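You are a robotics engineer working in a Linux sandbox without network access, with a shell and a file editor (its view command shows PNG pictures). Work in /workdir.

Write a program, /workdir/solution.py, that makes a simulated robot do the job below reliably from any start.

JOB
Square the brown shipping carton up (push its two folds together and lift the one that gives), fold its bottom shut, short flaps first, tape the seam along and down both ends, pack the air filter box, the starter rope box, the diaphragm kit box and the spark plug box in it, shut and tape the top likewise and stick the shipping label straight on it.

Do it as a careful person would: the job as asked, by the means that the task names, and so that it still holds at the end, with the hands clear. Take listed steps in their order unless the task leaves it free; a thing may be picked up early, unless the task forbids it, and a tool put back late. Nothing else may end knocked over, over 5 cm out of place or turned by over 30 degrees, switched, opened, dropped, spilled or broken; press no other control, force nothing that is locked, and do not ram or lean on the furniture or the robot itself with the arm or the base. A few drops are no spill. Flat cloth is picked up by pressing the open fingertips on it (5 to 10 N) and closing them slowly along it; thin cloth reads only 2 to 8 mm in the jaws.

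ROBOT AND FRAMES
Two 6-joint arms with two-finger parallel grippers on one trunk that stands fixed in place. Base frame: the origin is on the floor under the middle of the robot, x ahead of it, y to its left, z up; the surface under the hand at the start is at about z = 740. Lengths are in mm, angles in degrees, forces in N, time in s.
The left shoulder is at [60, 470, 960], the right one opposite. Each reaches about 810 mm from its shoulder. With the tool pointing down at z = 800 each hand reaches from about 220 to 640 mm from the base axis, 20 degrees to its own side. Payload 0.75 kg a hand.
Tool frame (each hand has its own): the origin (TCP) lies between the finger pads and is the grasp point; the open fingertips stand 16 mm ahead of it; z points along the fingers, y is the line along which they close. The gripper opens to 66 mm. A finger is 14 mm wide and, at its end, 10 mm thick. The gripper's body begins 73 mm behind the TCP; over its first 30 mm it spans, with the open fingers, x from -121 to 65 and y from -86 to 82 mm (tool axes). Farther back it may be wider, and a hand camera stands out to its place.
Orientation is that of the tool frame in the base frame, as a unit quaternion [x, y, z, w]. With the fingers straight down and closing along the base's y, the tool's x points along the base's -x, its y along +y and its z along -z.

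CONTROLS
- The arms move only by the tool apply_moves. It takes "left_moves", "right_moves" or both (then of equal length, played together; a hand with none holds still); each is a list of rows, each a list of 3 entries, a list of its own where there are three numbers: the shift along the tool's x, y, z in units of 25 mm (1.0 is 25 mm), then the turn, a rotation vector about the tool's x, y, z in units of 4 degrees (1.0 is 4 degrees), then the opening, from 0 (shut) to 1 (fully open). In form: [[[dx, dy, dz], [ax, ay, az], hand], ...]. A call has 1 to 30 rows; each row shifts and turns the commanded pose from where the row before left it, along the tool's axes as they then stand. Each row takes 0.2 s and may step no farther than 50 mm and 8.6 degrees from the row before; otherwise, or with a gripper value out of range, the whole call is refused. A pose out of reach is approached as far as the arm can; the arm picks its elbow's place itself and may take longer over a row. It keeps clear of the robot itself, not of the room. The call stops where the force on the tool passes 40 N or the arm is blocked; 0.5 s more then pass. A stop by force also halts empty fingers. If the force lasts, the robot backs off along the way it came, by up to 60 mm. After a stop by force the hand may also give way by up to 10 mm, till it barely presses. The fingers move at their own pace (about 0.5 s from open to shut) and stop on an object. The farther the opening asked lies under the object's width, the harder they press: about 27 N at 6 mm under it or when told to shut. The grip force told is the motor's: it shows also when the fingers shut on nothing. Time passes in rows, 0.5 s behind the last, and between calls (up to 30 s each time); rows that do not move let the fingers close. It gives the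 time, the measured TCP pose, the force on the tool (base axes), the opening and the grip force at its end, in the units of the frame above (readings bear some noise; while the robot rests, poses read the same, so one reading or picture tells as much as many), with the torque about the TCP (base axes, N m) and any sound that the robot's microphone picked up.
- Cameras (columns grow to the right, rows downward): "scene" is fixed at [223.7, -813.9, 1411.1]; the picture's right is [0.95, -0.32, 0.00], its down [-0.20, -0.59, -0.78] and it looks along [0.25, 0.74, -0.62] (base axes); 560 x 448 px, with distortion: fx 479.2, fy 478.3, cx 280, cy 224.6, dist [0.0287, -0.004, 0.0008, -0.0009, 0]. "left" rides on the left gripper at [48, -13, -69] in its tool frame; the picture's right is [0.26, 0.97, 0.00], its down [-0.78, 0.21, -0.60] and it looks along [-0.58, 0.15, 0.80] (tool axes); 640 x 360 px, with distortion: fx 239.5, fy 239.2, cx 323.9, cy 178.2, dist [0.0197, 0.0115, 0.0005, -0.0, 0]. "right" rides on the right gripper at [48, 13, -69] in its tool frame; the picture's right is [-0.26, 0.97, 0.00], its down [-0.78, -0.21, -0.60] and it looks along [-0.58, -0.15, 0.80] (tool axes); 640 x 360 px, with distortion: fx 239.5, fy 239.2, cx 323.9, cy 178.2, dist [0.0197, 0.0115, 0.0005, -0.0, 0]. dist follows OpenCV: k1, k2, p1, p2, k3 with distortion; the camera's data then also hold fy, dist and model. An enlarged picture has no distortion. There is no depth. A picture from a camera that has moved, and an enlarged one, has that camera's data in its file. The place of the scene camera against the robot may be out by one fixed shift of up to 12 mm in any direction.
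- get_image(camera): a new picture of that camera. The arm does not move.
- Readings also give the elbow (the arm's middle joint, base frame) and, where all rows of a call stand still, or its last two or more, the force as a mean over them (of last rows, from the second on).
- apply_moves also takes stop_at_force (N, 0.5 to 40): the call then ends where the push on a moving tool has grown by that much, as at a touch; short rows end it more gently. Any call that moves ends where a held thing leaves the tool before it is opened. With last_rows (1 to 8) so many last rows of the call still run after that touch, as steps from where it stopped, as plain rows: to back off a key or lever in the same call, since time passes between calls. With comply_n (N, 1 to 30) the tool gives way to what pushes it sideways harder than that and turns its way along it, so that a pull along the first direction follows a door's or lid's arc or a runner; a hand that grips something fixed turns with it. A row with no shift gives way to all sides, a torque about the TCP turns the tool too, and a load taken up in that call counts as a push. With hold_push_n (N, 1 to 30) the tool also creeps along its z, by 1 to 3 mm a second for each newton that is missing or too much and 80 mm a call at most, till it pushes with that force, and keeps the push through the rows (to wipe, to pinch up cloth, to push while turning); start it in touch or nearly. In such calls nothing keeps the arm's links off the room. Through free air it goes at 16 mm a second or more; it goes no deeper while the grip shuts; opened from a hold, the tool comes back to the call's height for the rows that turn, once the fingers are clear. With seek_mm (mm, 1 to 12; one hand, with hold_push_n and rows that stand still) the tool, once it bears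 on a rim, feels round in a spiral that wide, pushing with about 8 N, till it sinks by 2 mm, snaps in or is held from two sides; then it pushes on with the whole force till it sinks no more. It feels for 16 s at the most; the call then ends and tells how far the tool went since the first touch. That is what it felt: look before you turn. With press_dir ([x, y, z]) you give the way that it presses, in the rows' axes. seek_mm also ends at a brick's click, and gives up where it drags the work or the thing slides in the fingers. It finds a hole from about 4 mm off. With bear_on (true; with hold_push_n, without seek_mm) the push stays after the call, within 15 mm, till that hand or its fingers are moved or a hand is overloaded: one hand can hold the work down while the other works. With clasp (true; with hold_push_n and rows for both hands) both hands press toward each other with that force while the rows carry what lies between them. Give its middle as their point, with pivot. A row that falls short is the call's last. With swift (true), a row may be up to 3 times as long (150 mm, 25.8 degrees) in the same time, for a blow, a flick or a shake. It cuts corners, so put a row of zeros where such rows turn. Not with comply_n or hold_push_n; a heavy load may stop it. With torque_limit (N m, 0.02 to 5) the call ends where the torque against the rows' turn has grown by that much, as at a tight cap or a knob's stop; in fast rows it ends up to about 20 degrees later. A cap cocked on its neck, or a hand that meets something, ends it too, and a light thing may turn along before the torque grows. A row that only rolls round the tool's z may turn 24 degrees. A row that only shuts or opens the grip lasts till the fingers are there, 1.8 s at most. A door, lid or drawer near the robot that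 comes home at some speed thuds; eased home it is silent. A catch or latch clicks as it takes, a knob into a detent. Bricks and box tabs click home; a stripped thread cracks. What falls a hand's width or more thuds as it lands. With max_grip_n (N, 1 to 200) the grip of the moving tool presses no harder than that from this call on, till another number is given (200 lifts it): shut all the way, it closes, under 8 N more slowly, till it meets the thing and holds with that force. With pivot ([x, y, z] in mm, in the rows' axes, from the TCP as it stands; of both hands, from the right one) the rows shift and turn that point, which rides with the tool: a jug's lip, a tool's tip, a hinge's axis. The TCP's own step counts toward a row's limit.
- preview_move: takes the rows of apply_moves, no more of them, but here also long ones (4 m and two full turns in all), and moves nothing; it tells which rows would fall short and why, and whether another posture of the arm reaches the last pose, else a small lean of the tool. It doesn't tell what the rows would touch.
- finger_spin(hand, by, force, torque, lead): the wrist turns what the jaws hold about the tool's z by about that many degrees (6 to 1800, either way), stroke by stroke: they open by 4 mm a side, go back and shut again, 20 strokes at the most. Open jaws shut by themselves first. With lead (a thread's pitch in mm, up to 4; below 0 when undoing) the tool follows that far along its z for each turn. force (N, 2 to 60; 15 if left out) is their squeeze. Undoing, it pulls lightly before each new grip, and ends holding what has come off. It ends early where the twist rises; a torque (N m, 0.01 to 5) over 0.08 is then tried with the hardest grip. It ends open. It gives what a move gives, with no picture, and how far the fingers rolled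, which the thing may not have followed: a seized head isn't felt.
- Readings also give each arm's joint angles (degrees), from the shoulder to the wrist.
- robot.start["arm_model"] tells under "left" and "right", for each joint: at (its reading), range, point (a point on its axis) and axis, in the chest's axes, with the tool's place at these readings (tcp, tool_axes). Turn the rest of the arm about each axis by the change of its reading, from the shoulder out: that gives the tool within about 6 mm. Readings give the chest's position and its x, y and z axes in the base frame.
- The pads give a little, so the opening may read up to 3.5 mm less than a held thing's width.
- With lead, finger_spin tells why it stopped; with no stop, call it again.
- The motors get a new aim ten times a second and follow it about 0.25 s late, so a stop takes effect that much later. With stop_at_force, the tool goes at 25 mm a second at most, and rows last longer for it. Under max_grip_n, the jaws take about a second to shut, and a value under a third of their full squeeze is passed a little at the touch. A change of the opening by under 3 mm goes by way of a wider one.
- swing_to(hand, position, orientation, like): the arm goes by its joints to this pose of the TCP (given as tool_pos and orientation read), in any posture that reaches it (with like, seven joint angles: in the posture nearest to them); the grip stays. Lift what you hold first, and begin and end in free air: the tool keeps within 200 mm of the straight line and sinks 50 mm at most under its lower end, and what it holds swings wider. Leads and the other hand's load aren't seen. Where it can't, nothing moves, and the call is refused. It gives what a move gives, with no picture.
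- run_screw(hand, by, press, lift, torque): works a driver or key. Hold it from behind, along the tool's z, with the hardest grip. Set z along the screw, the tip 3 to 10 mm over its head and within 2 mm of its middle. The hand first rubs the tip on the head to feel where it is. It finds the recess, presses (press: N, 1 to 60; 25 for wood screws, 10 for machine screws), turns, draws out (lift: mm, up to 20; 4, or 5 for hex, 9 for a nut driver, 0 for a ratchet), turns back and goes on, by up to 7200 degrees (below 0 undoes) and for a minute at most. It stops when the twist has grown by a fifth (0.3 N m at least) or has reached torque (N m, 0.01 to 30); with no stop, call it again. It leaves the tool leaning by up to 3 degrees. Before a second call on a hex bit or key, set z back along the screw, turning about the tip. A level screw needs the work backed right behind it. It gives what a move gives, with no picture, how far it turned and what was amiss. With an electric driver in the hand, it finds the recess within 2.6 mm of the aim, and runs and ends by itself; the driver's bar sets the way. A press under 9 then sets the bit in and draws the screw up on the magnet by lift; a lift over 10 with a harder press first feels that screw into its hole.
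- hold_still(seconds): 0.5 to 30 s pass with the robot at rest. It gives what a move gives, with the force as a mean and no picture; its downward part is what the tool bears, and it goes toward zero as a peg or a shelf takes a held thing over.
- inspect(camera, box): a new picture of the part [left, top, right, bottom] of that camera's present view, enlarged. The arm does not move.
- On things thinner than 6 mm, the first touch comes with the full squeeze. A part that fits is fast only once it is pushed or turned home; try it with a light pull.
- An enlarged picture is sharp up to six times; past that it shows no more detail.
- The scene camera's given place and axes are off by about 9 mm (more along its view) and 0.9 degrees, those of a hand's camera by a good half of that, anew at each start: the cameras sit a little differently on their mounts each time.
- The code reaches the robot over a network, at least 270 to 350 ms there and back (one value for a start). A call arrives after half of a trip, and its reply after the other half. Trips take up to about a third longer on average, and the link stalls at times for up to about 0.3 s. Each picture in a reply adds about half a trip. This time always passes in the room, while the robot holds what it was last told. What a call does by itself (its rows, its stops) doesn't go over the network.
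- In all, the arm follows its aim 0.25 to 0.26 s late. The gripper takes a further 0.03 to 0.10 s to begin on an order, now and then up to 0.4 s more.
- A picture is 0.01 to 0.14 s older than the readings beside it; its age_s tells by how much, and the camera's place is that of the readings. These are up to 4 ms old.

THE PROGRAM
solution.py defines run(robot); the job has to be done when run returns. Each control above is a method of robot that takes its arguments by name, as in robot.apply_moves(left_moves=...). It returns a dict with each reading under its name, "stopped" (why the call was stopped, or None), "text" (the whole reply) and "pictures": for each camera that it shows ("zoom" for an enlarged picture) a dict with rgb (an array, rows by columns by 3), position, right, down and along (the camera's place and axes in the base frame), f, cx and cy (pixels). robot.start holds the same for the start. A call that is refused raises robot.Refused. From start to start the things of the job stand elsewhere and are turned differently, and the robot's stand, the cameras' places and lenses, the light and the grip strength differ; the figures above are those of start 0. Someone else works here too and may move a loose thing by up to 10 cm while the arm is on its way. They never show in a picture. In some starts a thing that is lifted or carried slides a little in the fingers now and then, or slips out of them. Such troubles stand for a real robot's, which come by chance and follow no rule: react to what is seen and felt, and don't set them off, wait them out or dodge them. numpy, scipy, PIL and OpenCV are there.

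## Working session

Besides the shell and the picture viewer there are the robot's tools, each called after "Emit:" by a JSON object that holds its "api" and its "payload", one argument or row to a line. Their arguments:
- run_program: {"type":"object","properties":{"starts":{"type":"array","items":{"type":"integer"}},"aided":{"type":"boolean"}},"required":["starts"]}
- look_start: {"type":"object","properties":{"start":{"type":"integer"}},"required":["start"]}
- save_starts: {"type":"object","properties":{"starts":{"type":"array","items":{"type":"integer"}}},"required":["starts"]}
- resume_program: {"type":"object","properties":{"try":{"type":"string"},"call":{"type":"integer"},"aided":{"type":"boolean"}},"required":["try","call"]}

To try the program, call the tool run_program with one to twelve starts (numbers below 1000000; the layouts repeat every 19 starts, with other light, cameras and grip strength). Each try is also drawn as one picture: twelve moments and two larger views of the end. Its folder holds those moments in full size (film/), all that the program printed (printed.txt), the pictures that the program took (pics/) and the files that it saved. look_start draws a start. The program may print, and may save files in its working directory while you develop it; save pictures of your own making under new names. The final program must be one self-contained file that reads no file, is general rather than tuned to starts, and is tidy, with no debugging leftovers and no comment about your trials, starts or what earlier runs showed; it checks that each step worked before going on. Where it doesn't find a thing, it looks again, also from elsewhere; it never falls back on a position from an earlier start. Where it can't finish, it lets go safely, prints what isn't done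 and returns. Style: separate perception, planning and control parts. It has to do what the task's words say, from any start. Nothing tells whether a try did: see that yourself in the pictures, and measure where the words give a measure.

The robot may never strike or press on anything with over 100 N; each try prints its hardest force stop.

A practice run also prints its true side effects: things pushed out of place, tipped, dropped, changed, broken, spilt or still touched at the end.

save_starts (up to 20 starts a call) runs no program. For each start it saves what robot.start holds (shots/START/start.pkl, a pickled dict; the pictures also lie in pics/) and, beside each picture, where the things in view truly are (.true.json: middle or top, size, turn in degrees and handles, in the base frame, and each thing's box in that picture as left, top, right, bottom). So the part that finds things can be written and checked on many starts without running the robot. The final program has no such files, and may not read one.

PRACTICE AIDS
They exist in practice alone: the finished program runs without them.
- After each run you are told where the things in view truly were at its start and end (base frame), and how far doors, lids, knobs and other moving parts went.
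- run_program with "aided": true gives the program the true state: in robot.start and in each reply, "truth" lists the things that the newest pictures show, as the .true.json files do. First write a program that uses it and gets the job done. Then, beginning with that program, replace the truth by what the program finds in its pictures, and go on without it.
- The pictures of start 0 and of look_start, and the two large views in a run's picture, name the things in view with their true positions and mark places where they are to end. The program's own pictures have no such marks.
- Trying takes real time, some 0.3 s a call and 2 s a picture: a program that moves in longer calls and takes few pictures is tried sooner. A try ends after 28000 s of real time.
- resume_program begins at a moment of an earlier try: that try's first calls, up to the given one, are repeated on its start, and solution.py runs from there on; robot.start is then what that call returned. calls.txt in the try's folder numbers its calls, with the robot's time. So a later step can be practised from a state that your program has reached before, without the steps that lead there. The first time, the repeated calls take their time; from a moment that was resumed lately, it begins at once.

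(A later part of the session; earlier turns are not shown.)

Emit:
{"api": "run_program", "payload": {
  "starts": [57,66,76],
  "aided": true
}}

```text
start 57: the program ran to its end; ended at 887 s after 401 calls; force stops 0; side effects: parcel back bottom is still touched; parcel front bottom is still touched; parcel gun is still touched; picture: runs/080_start57/film.png
truly, at the start (base frame, mm): brown shipping carton middle [392.0, -119.0, 742.0], turned -68.0 degrees; air filter box middle [629.0, -78.0, 757.0], turned -34.0 degrees; brown shipping carton inside top [350.0, -136.0, 818.0], turned -68.0 degrees; starter rope box middle [482.0, 85.0, 755.0], turned -110.0 degrees; diaphragm kit box middle [554.0, 179.0, 751.0], turned -163.0 degrees; spark plug box middle [322.0, 76.0, 753.0], turned 12.0 degrees; shipping label middle [681.0, -361.0, 815.0], turned -113.0 degrees; brown shipping carton back wall middle [448.0, -258.0, 751.0], turned to 178.0 degrees (shut 90.0, open 0.0); brown shipping carton back bottom flap middle [365.0, -292.0, 751.0], turned to 0.0 degrees (shut 90.0, open 0.0); brown shipping carton left wall middle [378.0, -87.0, 748.0], turned to 2.0 degrees (shut 90.0, open 0.0); brown shipping carton left top flap middle [457.0, -55.0, 748.0], turned to 0.0 degrees (shut 90.0, open 0.0); brown shipping carton back top flap middle [530.0, -225.0, 751.0], turned to 0.0 degrees (shut 90.0, open 0.0); brown shipping carton left bottom flap middle [300.0, -119.0, 748.0], turned to 0.0 degrees (shut 90.0, open 0.0); brown shipping carton front top flap middle [474.0, -86.0, 742.0], turned to 0.0 degrees (shut 90.0, open 0.0); red tape gun middle [493.0, -553.0, 769.0], turned -6.0 degrees; brown shipping carton front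 bottom flap middle [309.0, -153.0, 742.0], turned to 0.0 degrees (shut 90.0, open 0.0)
truly, at the end (base frame, mm): brown shipping carton middle [336.0, -52.0, 866.0], turned -71.0 degrees; air filter box middle [582.0, 217.0, 757.0], turned -1.0 degrees; brown shipping carton inside top [408.0, -27.0, 911.0], turned -71.0 degrees; starter rope box middle [416.0, 309.0, 755.0], turned -91.0 degrees; diaphragm kit box middle [508.0, 298.0, 751.0], turned 179.0 degrees; spark plug box middle [315.0, 288.0, 753.0], turned 0.0 degrees; shipping label middle [681.0, -361.0, 815.0], turned -113.0 degrees; brown shipping carton left bottom flap middle [383.0, 39.0, 913.0], turned to 90.0 degrees (shut 90.0, open 0.0); brown shipping carton front bottom flap middle [372.0, -39.0, 917.0], turned to 90.3 degrees (shut 90.0, open 0.0); brown shipping carton back bottom flap middle [446.0, -20.0, 917.0], turned to 90.3 degrees (shut 90.0, open 0.0); brown shipping carton left wall middle [372.0, 76.0, 866.0], turned to 87.5 degrees (shut 90.0, open 0.0); brown shipping carton right bottom flap middle [435.0, -99.0, 913.0], turned to 90.0 degrees (shut 90.0, open 0.0); brown shipping carton back wall middle [483.0, -7.0, 866.0], turned to 92.5 degrees (shut 90.0, open 0.0); red tape gun middle [484.0, -227.0, 981.0], turned 125.0 degrees; brown shipping carton right wall middle [446.0, -135.0, 866.0], turned to 87.5 degrees (shut 90.0, open 0.0); brown shipping carton left top flap middle [372.0, 76.0, 781.0], turned to -0.0 degrees (shut 90.0, open 0.0)
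truly, parts that move: brown shipping carton back wall turns from 90 (shut) to 0 (open) degrees: 178 at the start, 45 to 178 on the way, 92.5 at the end; brown shipping carton back bottom flap turns from 90 (shut) to 0 (open) degrees: 0 at the start, -1.5 to 90.3 on the way, 90.3 at the end; brown shipping carton left wall turns from 90 (shut) to 0 (open) degrees: 2 at the start, 2 to 135 on the way, 87.5 at the end; brown shipping carton left top flap turns from 90 (shut) to 0 (open) degrees: 0 at the start, 0 to 0 on the way, -0 at the end; brown shipping carton back top flap turns from 90 (shut) to 0 (open) degrees: 0 at the start, -1.9 to 0.5 on the way, -1.9 at the end; brown shipping carton left bottom flap turns from 90 (shut) to 0 (open) degrees: 0 at the start, 0 to 110.6 on the way, 90 at the end; brown shipping carton front top flap turns from 90 (shut) to 0 (open) degrees: 0 at the start, 0 to 6.1 on the way, 4.3 at the end; brown shipping carton front bottom flap turns from 90 (shut) to 0 (open) degrees: 0 at the start, -1.5 to 90.7 on the way, 90.3 at the end
tilt 92 skew 0
-52 st 0 3:x-1p0.0- 4:x-1p0.0- 5:x-1p0.0r T(126,16,t-52,92) up x-5p0.5- T(126,39,t-51,91) over r lid - r
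-40 st 0 3:x1p0.0- 4:x-2p0.3- 5:x-6p0.8- 6:x-9p1.4Sr T(126,2,t-36,91) up x-13p1.7- T(125,35,t-35,91) over Sr lid r r
-52 dab 0 x-8p2.2Sr x-11p2.5- x-12p2.3r T(123,17,t-44,90) up x-13p2.4- T(123,33,t-44,90) over - lid r r
-25 dab 0 x-19p1.8- x-18p2.3- x-18p1.7- T(121,18,t-20,89) up x-20p1.7- T(122,27,t-20,89) over - lid - -
-40 std 0 x-11p2.4- T(121,-23,t-32,89) up x-16p3.4- T(123,17,t-31,88) over - lid - -
-25 pry 0 x-15p1.7- x-27p3.2- x-35p3.8- T(122,-26,t-14,89) up x-36p3.8- T(122,12,t-13,88) over - lid - -
-60 st 0 3:x-1p3.9- 4:x-6p4.5- 5:x-8p4.6- 6:x-13p5.5- 7:x-15p6.0- 8:x-18p6.1- T(119,-77,t-38,88) up x-23p7.6- T(122,-0,t-35,87) over r lid - -
-25 std 0 x-18p2.8- T(121,-47,t-17,89) up x-23p3.3- T(121,-7,t-17,88) over - lid - -
-40 dab 0 x-24p4.8- x-24p4.8- x-23p5.0- T(120,-51,t-24,86) up x-25p5.4- T(121,-17,t-23,86) over - lid - -

start 66: the program ran to its end; ended at 915 s after 417 calls; force stops 0; side effects: parcel back bottom is still touched; parcel front bottom is still touched; parcel gun is still touched; picture: runs/080_start66/film.png
truly, at the start (base frame, mm): brown shipping carton middle [443.0, 7.0, 742.0], turned -95.0 degrees; air filter box middle [364.0, 311.0, 757.0], turned 65.0 degrees; brown shipping carton inside top [398.0, 11.0, 818.0], turned -95.0 degrees; starter rope box middle [639.0, -85.0, 755.0], turned 177.0 degrees; diaphragm kit box middle [417.0, 197.0, 751.0], turned 171.0 degrees; spark plug box middle [650.0, 86.0, 753.0], turned -91.0 degrees; shipping label middle [698.0, -257.0, 815.0], turned -82.0 degrees; brown shipping carton left bottom flap middle [361.0, 50.0, 748.0], turned to 0.0 degrees (shut 90.0, open 0.0); brown shipping carton left wall middle [446.0, 42.0, 748.0], turned to 2.0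 degrees (shut 90.0, open 0.0); brown shipping carton front bottom flap middle [354.0, 15.0, 742.0], turned to 0.0 degrees (shut 90.0, open 0.0); brown shipping carton left top flap middle [530.0, 34.0, 748.0], turned to 0.0 degrees (shut 90.0, open 0.0); rope pulley middle [670.0, -970.0, 753.0], turned -65.0 degrees; brown shipping carton front top flap middle [531.0, -1.0, 742.0], turned to 0.0 degrees (shut 90.0, open 0.0); shim board middle [560.0, -1095.0, 749.0], turned -90.0 degrees
truly, at the end (base frame, mm): brown shipping carton middle [347.0, -63.0, 866.0], turned -64.0 degrees; air filter box middle [301.0, 329.0, 757.0], turned 90.0 degrees; brown shipping carton inside top [416.0, -29.0, 911.0], turned -64.0 degrees; starter rope box middle [522.0, 309.0, 755.0], turned -91.0 degrees; diaphragm kit box middle [380.0, 381.0, 751.0], turned -90.0 degrees; spark plug box middle [450.0, 318.0, 753.0], turned -91.0 degrees; shipping label middle [698.0, -257.0, 815.0], turned -82.0 degrees; brown shipping carton left bottom flap middle [383.0, 34.0, 913.0], turned to 90.0 degrees (shut 90.0, open 0.0); brown shipping carton front bottom flap middle [381.0, -46.0, 917.0], turned to 90.3 degrees (shut 90.0, open 0.0); brown shipping carton back bottom flap middle [453.0, -18.0, 917.0], turned to 90.3 degrees (shut 90.0, open 0.0); red tape gun middle [524.0, -228.0, 1009.0], turned 119.0 degrees; brown shipping carton back wall middle [487.0, -1.0, 866.0], turned to 92.6 degrees (shut 90.0, open 0.0); brown shipping carton right bottom flap middle [451.0, -97.0, 913.0], turned to 90.0 degrees (shut 90.0, open 0.0); brown shipping carton right wall middle [466.0, -132.0, 866.0], turned to 87.4 degrees (shut 90.0, open 0.0); brown shipping carton front top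 flap middle [348.0, -62.0, 778.0], turned to 1.9 degrees (shut 90.0, open 0.0); brown shipping carton back top flap middle [488.0, -1.0, 778.0], turned to -0.2 degrees (shut 90.0, open 0.0)
truly, parts that move: brown shipping carton left bottom flap turns from 90 (shut) to 0 (open) degrees: 0 at the start, 0 to 111.1 on the way, 90 at the end; brown shipping carton left wall turns from 90 (shut) to 0 (open) degrees: 2 at the start, 2 to 135 on the way, 87.4 at the end; brown shipping carton front bottom flap turns from 90 (shut) to 0 (open) degrees: 0 at the start, -1.5 to 90.6 on the way, 90.3 at the end; brown shipping carton left top flap turns from 90 (shut) to 0 (open) degrees: 0 at the start, 0 to 0 on the way, -0 at the end; brown shipping carton front top flap turns from 90 (shut) to 0 (open) degrees: 0 at the start, 0 to 4.8 on the way, 1.9 at the end; brown shipping carton back bottom flap turns from 90 (shut) to 0 (open) degrees: 0 at the start, -1.5 to 90.3 on the way, 90.3 at the end; brown shipping carton back wall turns from 90 (shut) to 0 (open) degrees: 178 at the start, 45 to 178 on the way, 92.6 at the end; brown shipping carton back top flap turns from 90 (shut) to 0 (open) degrees: 0 at the start, -1.8 to 0 on the way, -0.2 at the end
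Mishap: stopped in row 1 (left hand): the held thing left the tool; the commanded pose is now the measured one.
tilt 92 skew -4
-52 st -4 3:x-0p0.0r T(126,15,t-52,91) up x-1p0.0- T(126,41,t-52,90) over r lid - r
-40 st -3 3:x-1p0.0- 4:x-1p0.0- 5:x-5p0.6Sr T(127,9,t-38,91) up x-6p0.8r T(126,40,t-38,91) over r lid - r
-52 dab -4 x-7p1.5Sr x-9p1.3r x-11p1.3r T(122,31,t-48,90) up x-11p1.3r T(123,37,t-47,90) over - lid r r
-25 dab -2 x-17p1.4Sr x-19p1.7- x-20p1.9- T(123,28,t-20,91) up x-21p1.9- T(123,36,t-20,91) over - lid r r
-40 std -3 x-10p1.6- T(122,-6,t-35,90) up x-16p2.4- T(122,28,t-33,90) over - lid r r
-25 pry -2 x-16p2.0- x-26p2.8- x-35p4.0- T(122,-9,t-15,90) up x-37p4.0- T(122,32,t-14,89) over - lid r r
-60 st -4 3:x8p1.2Sr T(123,-13,t-55,89) up x2p2.3- T(123,11,t-51,88) over - lid - -
-25 std -2 x-16p2.4- T(122,-17,t-20,90) up x-21p2.8- T(122,19,t-19,89) over - lid - -
-40 dab -3 x-17p4.0- x-16p3.4S x-16p3.7- T(121,-16,t-29,88) up x-17p3.8- T(121,9,t-29,88) over - lid - -

start 76: the program ran to its end; ended at 783 s after 374 calls; force stops 0; side effects: parcel back bottom is still touched; parcel front bottom is still touched; parcel gun is still touched; picture: runs/080_start76/film.png
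truly, at the start (base frame, mm): brown shipping carton middle [392.0, -119.0, 742.0], turned -68.0 degrees; air filter box middle [629.0, -78.0, 757.0], turned -34.0 degrees; brown shipping carton inside top [350.0, -136.0, 818.0], turned -68.0 degrees; starter rope box middle [482.0, 85.0, 755.0], turned -110.0 degrees; diaphragm kit box middle [554.0, 179.0, 751.0], turned -163.0 degrees; spark plug box middle [322.0, 76.0, 753.0], turned 12.0 degrees; shipping label middle [681.0, -361.0, 815.0], turned -113.0 degrees; brown shipping carton back bottom flap middle [366.0, -291.0, 751.0], turned to 0.0 degrees (shut 90.0, open 0.0); brown shipping carton back wall middle [448.0, -258.0, 751.0], turned to 178.0 degrees (shut 90.0, open 0.0); brown shipping carton front bottom flap middle [309.0, -152.0, 742.0], turned to 0.0 degrees (shut 90.0, open 0.0); brown shipping carton right bottom flap middle [382.0, -322.0, 744.0], turned to -0.0 degrees (shut 90.0, open 0.0); brown shipping carton left bottom flap middle [300.0, -118.0, 748.0], turned to 0.0 degrees (shut 90.0, open 0.0); brown shipping carton right wall middle [461.0, -291.0, 744.0], turned to 2.0 degrees (shut 90.0, open 0.0); brown shipping carton left wall middle [378.0, -87.0, 748.0], turned to 2.0 degrees (shut 90.0, open 0.0); brown shipping carton back top flap middle [530.0, -225.0, 751.0], turned to 0.0 degrees (shut 90.0, open 0.0); brown shipping carton front top flap middle [474.0, -86.0, 742.0], turned to 0.0 degrees (shut 90.0, open 0.0)
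truly, at the end (base frame, mm): brown shipping carton middle [348.0, -60.0, 866.0], turned -66.0 degrees; air filter box middle [604.0, 284.0, 757.0], turned -90.0 degrees; brown shipping carton inside top [418.0, -28.0, 911.0], turned -66.0 degrees; starter rope box middle [414.0, 309.0, 755.0], turned -90.0 degrees; diaphragm kit box middle [506.0, 299.0, 751.0], turned -180.0 degrees; spark plug box middle [318.0, 287.0, 753.0], turned 0.0 degrees; shipping label middle [681.0, -361.0, 815.0], turned -113.0 degrees; brown shipping carton left bottom flap middle [387.0, 35.0, 913.0], turned to 90.0 degrees (shut 90.0, open 0.0); brown shipping carton front bottom flap middle [383.0, -44.0, 917.0], turned to 90.3 degrees (shut 90.0, open 0.0); brown shipping carton back bottom flap middle [456.0, -18.0, 917.0], turned to 90.3 degrees (shut 90.0, open 0.0); brown shipping carton left wall middle [373.0, 71.0, 866.0], turned to 87.5 degrees (shut 90.0, open 0.0); brown shipping carton right bottom flap middle [451.0, -98.0, 913.0], turned to 90.0 degrees (shut 90.0, open 0.0); brown shipping carton back wall middle [490.0, -2.0, 866.0], turned to 92.5 degrees (shut 90.0, open 0.0); red tape gun middle [514.0, -215.0, 975.0], turned 133.0 degrees; brown shipping carton right wall middle [465.0, -133.0, 866.0], turned to 87.5 degrees (shut 90.0, open 0.0); brown shipping carton front top flap middle [349.0, -60.0, 778.0], turned to 1.3 degrees (shut 90.0, open 0.0)
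truly, parts that move: brown shipping carton back bottom flap turns from 90 (shut) to 0 (open) degrees: 0 at the start, -1.5 to 90.3 on the way, 90.3 at the end; brown shipping carton back wall turns from 90 (shut) to 0 (open) degrees: 178 at the start, 45 to 178 on the way, 92.5 at the end; brown shipping carton front bottom flap turns from 90 (shut) to 0 (open) degrees: 0 at the start, -1.5 to 90.6 on the way, 90.3 at the end; brown shipping carton right bottom flap turns from 90 (shut) to 0 (open) degrees: -0 at the start, -0 to 98.2 on the way, 90 at the end; brown shipping carton left bottom flap turns from 90 (shut) to 0 (open) degrees: 0 at the start, 0 to 110 on the way, 90 at the end; brown shipping carton right wall turns from 90 (shut) to 0 (open) degrees: 2 at the start, 2 to 135 on the way, 87.5 at the end; brown shipping carton left wall turns from 90 (shut) to 0 (open) degrees: 2 at the start, 2 to 135 on the way, 87.5 at the end; brown shipping carton back top flap turns from 90 (shut) to 0 (open) degrees: 0 at the start, -1.3 to 0.1 on the way, -0.3 at the end
Mishap: the diaphragm kit box was missed.
tilt 91 skew -1
-25 dab 0 x-16p1.3r x-19p1.7- x-19p2.2r T(127,30,t-20,90) up x-20p2.1- T(127,40,t-20,90) over r lid - r
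-40 std -1 x-9p1.5- T(126,-6,t-34,90) up x-13p2.4- T(126,30,t-33,89) over r lid r r
-25 pry 0 x-11p1.5- x-24p2.9- x-32p3.8- T(127,-8,t-15,89) up x-33p3.9- T(127,33,t-14,89) over r lid r r
-60 st -2 3:x11p0.4r T(126,-4,t-57,89) up x3p2.1- T(126,9,t-52,89) over - lid - -
-25 std 0 x-15p2.3- T(127,-20,t-18,90) up x-19p2.9- T(126,21,t-18,90) over - lid - -
-40 dab -1 x-16p3.8S x-14p3.8- x-14p3.8- T(126,-11,t-28,88) up x-16p4.3- T(125,13,t-28,88) over - lid - -
-52 st -2 3:x-9p4.1- 4:x-12p4.3- 5:x-15p4.5- 6:x-20p5.2- 7:x-23p5.5- 8:x-27p6.3- T(121,-78,t-31,87) up x-29p7.4- T(127,-3,t-28,87) over r lid - -
-40 st -1 3:x-12p2.9- 4:x-15p3.5- 5:x-18p3.7- 6:x-22p4.4- 7:x-28p5.0- 8:x-31p5.7- T(124,-75,t-22,87) up x-34p6.4- T(125,-7,t-22,87) over - lid - -
-52 dab -2 x-28p5.2S x-26p6.1- x-24p6.2- T(122,-79,t-28,86) up x-24p6.3- T(125,-29,t-28,85) over - lid - -
```

```bash
cd /workdir; wc -l src/*; ls dev | head -100; cat tools/build.sh
```

```text
   365 src/a_geometry.py
   305 src/b_camera.py
   354 src/c_things.py
   277 src/d_control.py
   707 src/e_plan.py
  1007 src/f_job.py
  3015 total
__pycache__
aid.py
cal.py
coll.py
dbg3.py
dbg4.py
dry.py
dry2.py
dry3.py
dry_all.py
exp_pack.py
flaps.py
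full.py
gen_poses.py
h.py
kin.py
lay.py
lib.py
ob.pkl
plot.py
poses.pkl
rob.py
src_bak_1
src_bak_10
src_bak_2
src_bak_3
src_bak_4
src_bak_5
src_bak_6
src_bak_7
src_bak_8
src_bak_9
t.py
t1.py
t10.py
t11.py
t12.py
t13.py
t14.py
t15.py
t16.py
t17.py
t18.py
t19.py
t2.py
t20.py
t21.py
t3.py
t4.py
t5.py
t6.py
t7.py
t8.py
t9.py
t_al.py
t_b.py
t_box.py
t_c.py
t_e.py
t_g.py
t_h.py
t_h2.py
t_h3.py
t_h4.py
t_k.py
t_k2.py
t_lab.py
t_map.py
t_p.py
t_s.py
t_seal.py
t_sq.py
t_t.py
t_tape.py
t_tape2.py
t_tr.py
t_tr2.py
t_tr3.py
t_turn.py
t_turn2.py
t_turn3.py
t_v.py
t_w.py
t_win.py
t_x.py
tapelog.py
trunk.pkl
vis.py
x_006_start14_left.pkl
x_006_start14_right.pkl
x_006_start15_left.pkl
x_006_start15_right.pkl
x_grip.py
#!/bin/bash
cd /workdir; cat src/[a-z]_*.py > dev/lib.py
```

```bash
cd /workdir; grep -n "^def \|^class \|^    def \|^[A-Z_]* *=" src/f_job.py src/e_plan.py src/d_control.py | cut -c1-170
```

```text
src/f_job.py:7:class NoWay(Failure):
src/f_job.py:12:MISHAPS = (Failure, ValueError, cv2.error)
src/f_job.py:15:class Bench:
src/f_job.py:18:    def __init__(self, rig):
src/f_job.py:23:    def blocks(self, *without):
src/f_job.py:36:    def gun_blocks(self):
src/f_job.py:39:    def space(self, *without, arms=False):
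src/f_job.py:42:    def go(self, hand, goal, opening=None, like=UPRIGHT_WRIST):
src/f_job.py:54:    def rest(self, *hands):
src/f_job.py:59:    def look_at(self, hand, target, distance, dip=55, turn=0):
src/f_job.py:70:    def search(self, what, find, targets, hands, distance):
src/f_job.py:79:    def calibrate_arms(self):
src/f_job.py:99:    def survey(self):
src/f_job.py:126:    def see_box(self, name, view=None):
src/f_job.py:135:    def see_flat(self):
src/f_job.py:142:    def see_carton(self, hands=HANDS):
src/f_job.py:153:    def see_gun(self):
src/f_job.py:156:    def see_fallen_gun(self):
src/f_job.py:173:    def expect_carton(self, *hands):
src/f_job.py:188:def planned(plan, purpose):
src/f_job.py:194:class Job(Bench):
src/f_job.py:197:    def __init__(self, rig):
src/f_job.py:203:    def holds(self, hand, width):
src/f_job.py:208:    def take_box(self, name, choose):
src/f_job.py:237:    def let_box_go(self, opening):
src/f_job.py:243:    def put_box_down(self, keep_free=()):
src/f_job.py:260:    def drag_box(self, hand, start, end, way):
src/f_job.py:270:    def shove_box(self, hand, start, end, way):
src/f_job.py:274:    def fetch_box(self, name, rather_shove):
src/f_job.py:297:    def park_box(self, name, keep_free=()):
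src/f_job.py:308:    def clear_boxes(self):
src/f_job.py:330:    def pack(self, name):
src/f_job.py:366:    def is_packed(self, name):
src/f_job.py:370:    def lose_box(self, name, half):
src/f_job.py:378:    def slide_flat(self, place):
src/f_job.py:391:    def place_flat(self):
src/f_job.py:403:    def press_folds(self, front, *stages, step=20.0, lean=26.0):
src/f_job.py:415:    def reach_folds(self, front, corner, back):
src/f_job.py:420:    def lift_fold(self, lean, force):
src/f_job.py:437:    def bend_past_square(self):
src/f_job.py:458:    def square_up(self):
src/f_job.py:485:    def carry(self, x, y, yaw, roll):
src/f_job.py:511:    def bring(self, x, y, yaw, roll):
src/f_job.py:517:    def bring_to_seal(self, roll):
src/f_job.py:531:    def turn_round(self):
src/f_job.py:540:    def turn_upright(self):
src/f_job.py:549:    def shut_short_flaps(self):
src/f_job.py:562:    def shut_long_flaps(self, holding):
src/f_job.py:586:    def spread_long_flaps(self):
src/f_job.py:599:    def hold_gun(self, hold):
src/f_job.py:604:    def forget_gun(self, place):
src/f_job.py:609:    def choose_grip(self):
src/f_job.py:614:    def gun_slip(self):
src/f_job.py:627:    def lift_gun(self, grip, like=UPRIGHT_WRIST):
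src/f_job.py:642:    def put_gun_down(self, wished, like=UPRIGHT_WRIST):
src/f_job.py:661:    def return_gun(self):
src/f_job.py:684:    def take_gun(self, ready):
src/f_job.py:700:    def rolling(self, x, z, tilt, skew=0.0, push=np.zeros(3)):
src/f_job.py:706:    def roller(self):
src/f_job.py:709:    def tape_right_end(self, skew):
src/f_job.py:724:    def tape_right_half(self, skew):
src/f_job.py:732:    def tape_left_half(self, top):
src/f_job.py:739:    def tape_left_end(self, tilt):
src/f_job.py:766:    def leave_lid(self):
src/f_job.py:772:    def withdraw_gun(self):
src/f_job.py:778:    def raise_gun(self):
src/f_job.py:783:    def tape_seam(self, bare):
src/f_job.py:804:    def bare_stretches(self):
src/f_job.py:824:    def lay_strip(self, bare):
src/f_job.py:834:    def seal(self, roll):
src/f_job.py:855:    def peel_label(self):
src/f_job.py:872:    def dab(self, places, lane=LABEL_LANE, stay=False):
src/f_job.py:880:    def lay_label(self):
src/f_job.py:903:    def stick_label(self):
src/f_job.py:912:    def check_label(self):
src/f_job.py:922:    def free_hand(self, hand):
src/f_job.py:938:    def recover(self):
src/f_job.py:953:    def persist(self, step, recover=None, tries=4):
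src/f_job.py:967:    def let_go(self, hand):
src/f_job.py:980:    def steps(self):
src/f_job.py:995:def run(robot):
src/e_plan.py:7:def tip_at(point, axes):
src/e_plan.py:12:def leaning(way, lean, x):
src/e_plan.py:17:def gripper_points(opening):
src/e_plan.py:26:def arm_balls(hand, q, opening, load=()):
src/e_plan.py:35:def trunk_room(arm, q):
src/e_plan.py:43:class Space:
src/e_plan.py:46:    def __init__(self, blocks, arms=()):
src/e_plan.py:52:    def distances(self, points):
src/e_plan.py:57:    def off(self, points):
src/e_plan.py:61:    def lets_pass(self, before, after, margin):
src/e_plan.py:65:    def clearance(self, arm, q, opening=None, table=True):
src/e_plan.py:75:def lifted(arm, q, by):
src/e_plan.py:86:UNSEEN = [(Pose((600, 0, TABLE)), vec(400, 900, 85)), (Pose((880, 0, TABLE)), vec(190, 900, 270))]
src/e_plan.py:89:def rest_posture(hand):
src/e_plan.py:93:def route(arm, goal, space, margin=30.0, opening=None):
src/e_plan.py:95:    def clearance(q):
src/e_plan.py:98:    def track_via(*stations):
src/e_plan.py:102:    def candidates():
src/e_plan.py:121:    def shortfall(q, before):
src/e_plan.py:145:def camera_mount(hand):
src/e_plan.py:150:def looking_at(hand, target, distance, azimuth, dip, roll=0.0, high=0.0):
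src/e_plan.py:162:CALIBRATION_VIEWS = ((340, -60, 55, -120), (340, 0, 45, -60), (340, 60, 45, -90), (340, 10, 70, 0),
src/e_plan.py:166:def calibration_postures(arm, middle):
src/e_plan.py:182:VIEWPOINTS = ((62, 0, 1.0), (52, 35, 1.15), (52, -35, 1.15), (75, 0, 1.35))
src/e_plan.py:185:def viewpoints(arm, target, distance, azimuth, dip, space, high=12.0):
src/e_plan.py:202:FLAT_BLOCK = Pose((FLAT_MIDDLE, 0, FLAT_TOP / 2)), vec(FLAT_RIGHT - FLAT_MIDDLE, FLAT_HALF_WIDTH, FLAT_TOP / 2)
src/e_plan.py:203:FLAT_FACE = corners(vec(FLAT_RIGHT - FLAT_MIDDLE - 4, FLAT_HALF_WIDTH - 4, 0))[::2] + (FLAT_MIDDLE, 0, 10)
src/e_plan.py:206:def flat_level(x):
src/e_plan.py:210:def sliding(hand, y):
src/e_plan.py:216:def plan_sliding(arm, flats, space):
src/e_plan.py:218:    def room(hold):
src/e_plan.py:225:def on_end_wall(side, corner, radius, off):
src/e_plan.py:231:def bracing(corner, back=0.0):
src/e_plan.py:240:def raising(corner, back=0.0, lean=26.0):
src/e_plan.py:246:def corner_past_square(height):
src/e_plan.py:252:def raising_room(arms, flat, space):
src/e_plan.py:268:def flat_passes(flat, place, space):
src/e_plan.py:274:def plan_raising(arms, flat, space):
src/e_plan.py:294:CLASP_OPENING = 40.0
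src/e_plan.py:299:def carry_path(carton, goal):
src/e_plan.py:308:def turning_spots(space):
src/e_plan.py:315:def clasp_way(path):
src/e_plan.py:321:def clasp_pose(hand, carton, middle, around, pitch, way=X):
src/e_plan.py:331:def track_room(track):
src/e_plan.py:337:def plan_clasp(arm, carton, path, space):
src/e_plan.py:369:HOLDING = leaning(X, 16, -Y)
src/e_plan.py:370:STRADDLE = 36.0
src/e_plan.py:373:def on_flap(out, angle, radius, off=CARD / 2, along=0.0):
src/e_plan.py:380:def folding_left(angle):
src/e_plan.py:386:def holding_short(depth):
src/e_plan.py:391:def folding_right(angle):
src/e_plan.py:396:def folding_near(angle):
src/e_plan.py:403:def folding_far(angle):
src/e_plan.py:409:def holding_aside():
src/e_plan.py:415:def spreading(hand, angle):
src/e_plan.py:421:def gun_grip(lean, x, depth=8.0, turn=0.0):
src/e_plan.py:434:def gun_at(x, z, tilt, skew=0.0):
src/e_plan.py:439:def plan_taping(arm, at, grip):
src/e_plan.py:442:    def reaches(places, tilt, skew, like):
src/e_plan.py:454:def can_seal(arms, at, grip):
src/e_plan.py:460:def plan_sealing(arms, roll, flaps, grip, space):
src/e_plan.py:478:def seam_points(first, last):
src/e_plan.py:482:def leg_points(out):
src/e_plan.py:486:def gun_exit(q):
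src/e_plan.py:497:def gun_points():
src/e_plan.py:505:def first_posture(arm, path, space, opening):
src/e_plan.py:514:def plan_gun_grip(arm, gun, wished, space):
src/e_plan.py:525:def plan_putting(arm, hold, wished, like):
src/e_plan.py:536:def plan_standing(arm, hold, home, space):
src/e_plan.py:547:def plan_tipping(arm, gun, space):
src/e_plan.py:567:PILE_END = dict(zip(BOXES, (1, -1, -1, 1)))
src/e_plan.py:568:WORK_ZONE = Pose((355, 30, TABLE)), vec(200, 235, 100)
src/e_plan.py:569:BRACING_LANE = Pose((-210, FOLD_LANE, 0)), vec(105, 40, 100)
src/e_plan.py:572:def box_opening(half):
src/e_plan.py:576:def box_grips(arm, box, space, leans=UPRIGHT):
src/e_plan.py:592:def packing_blocks():
src/e_plan.py:598:def plan_parking(arm, half, grip, table, free, space, later):
src/e_plan.py:613:def off_shoulder(hand, point):
src/e_plan.py:617:def dragging(hand, box, way, shift, lean, steady=1.4):
src/e_plan.py:626:def shoving(hand, box, way, shift, lean):
src/e_plan.py:634:def plan_stroke(arm, touching, reach, box, space):
src/e_plan.py:639:    def room(tool):
src/e_plan.py:648:    def tool_for(way, shift):
src/e_plan.py:651:    def remoteness(shift):
src/e_plan.py:669:def packing_pose(half, end, level):
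src/e_plan.py:679:HELD_LABEL = np.array([(x, y, z) for x in (-38, 38) for y in (-25, 25) for z in (0, 100)], float)
src/e_plan.py:682:def pinching(roll):
src/e_plan.py:688:def plan_pinch(arm, label, space):
src/e_plan.py:696:def peeling(label, roll):
src/e_plan.py:701:def laying(roll, x, height):
src/e_plan.py:706:def dabbing(x, height=0.0, lane=LABEL_LANE):
src/d_control.py:9:STIFFNESS = vec(1.3, 4.6, 4.8, 0.65, 1.5, 0.15)
src/d_control.py:10:FRICTION = vec(0.17, 0.12, 0.34, 0.2, 0.22, 0.19)
src/d_control.py:17:class Stopped(Failure):
src/d_control.py:21:class Arm:
src/d_control.py:24:    def __init__(self, hand, start):
src/d_control.py:37:    def update(self, reply):
src/d_control.py:46:    def set_calibration(self, calibration):
src/d_control.py:50:    def pose_at(self, q):
src/d_control.py:54:    def pose(self):
src/d_control.py:59:    def touch(self):
src/d_control.py:64:    def goal(self):
src/d_control.py:68:    def solve(self, pose, near=None, room=1.5):
src/d_control.py:75:    def trace(self, path, near=None, room=1.5, partly=False):
src/d_control.py:86:    def burden(self, q):
src/d_control.py:94:    def strain(self, q):
src/d_control.py:99:    def order_for(self, q, last):
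src/d_control.py:109:    def rows_needed(self, start, goal):
src/d_control.py:114:    def row_to(self, pose):
src/d_control.py:120:    def stand(self):
src/d_control.py:126:class Rig:
src/d_control.py:129:    def __init__(self, robot):
src/d_control.py:135:    def take(self, reply):
src/d_control.py:143:    def play(self, tracks, openings=None, pushes=None, **options):
src/d_control.py:166:    def send(self, stations, options):
src/d_control.py:201:    def swing(self, hand, q):
src/d_control.py:220:    def travel(self, hand, track, opening=None):
src/d_control.py:233:    def move(self, step=20.0, turn=6.0, openings=None, partly=False, **stations):
src/d_control.py:253:    def grip(self, hand, opening, rows=4, **options):
src/d_control.py:259:    def settle(self, *hands, within=1.5, tries=3):
src/d_control.py:269:    def wait(self, seconds):
src/d_control.py:272:    def look(self, hand):
```

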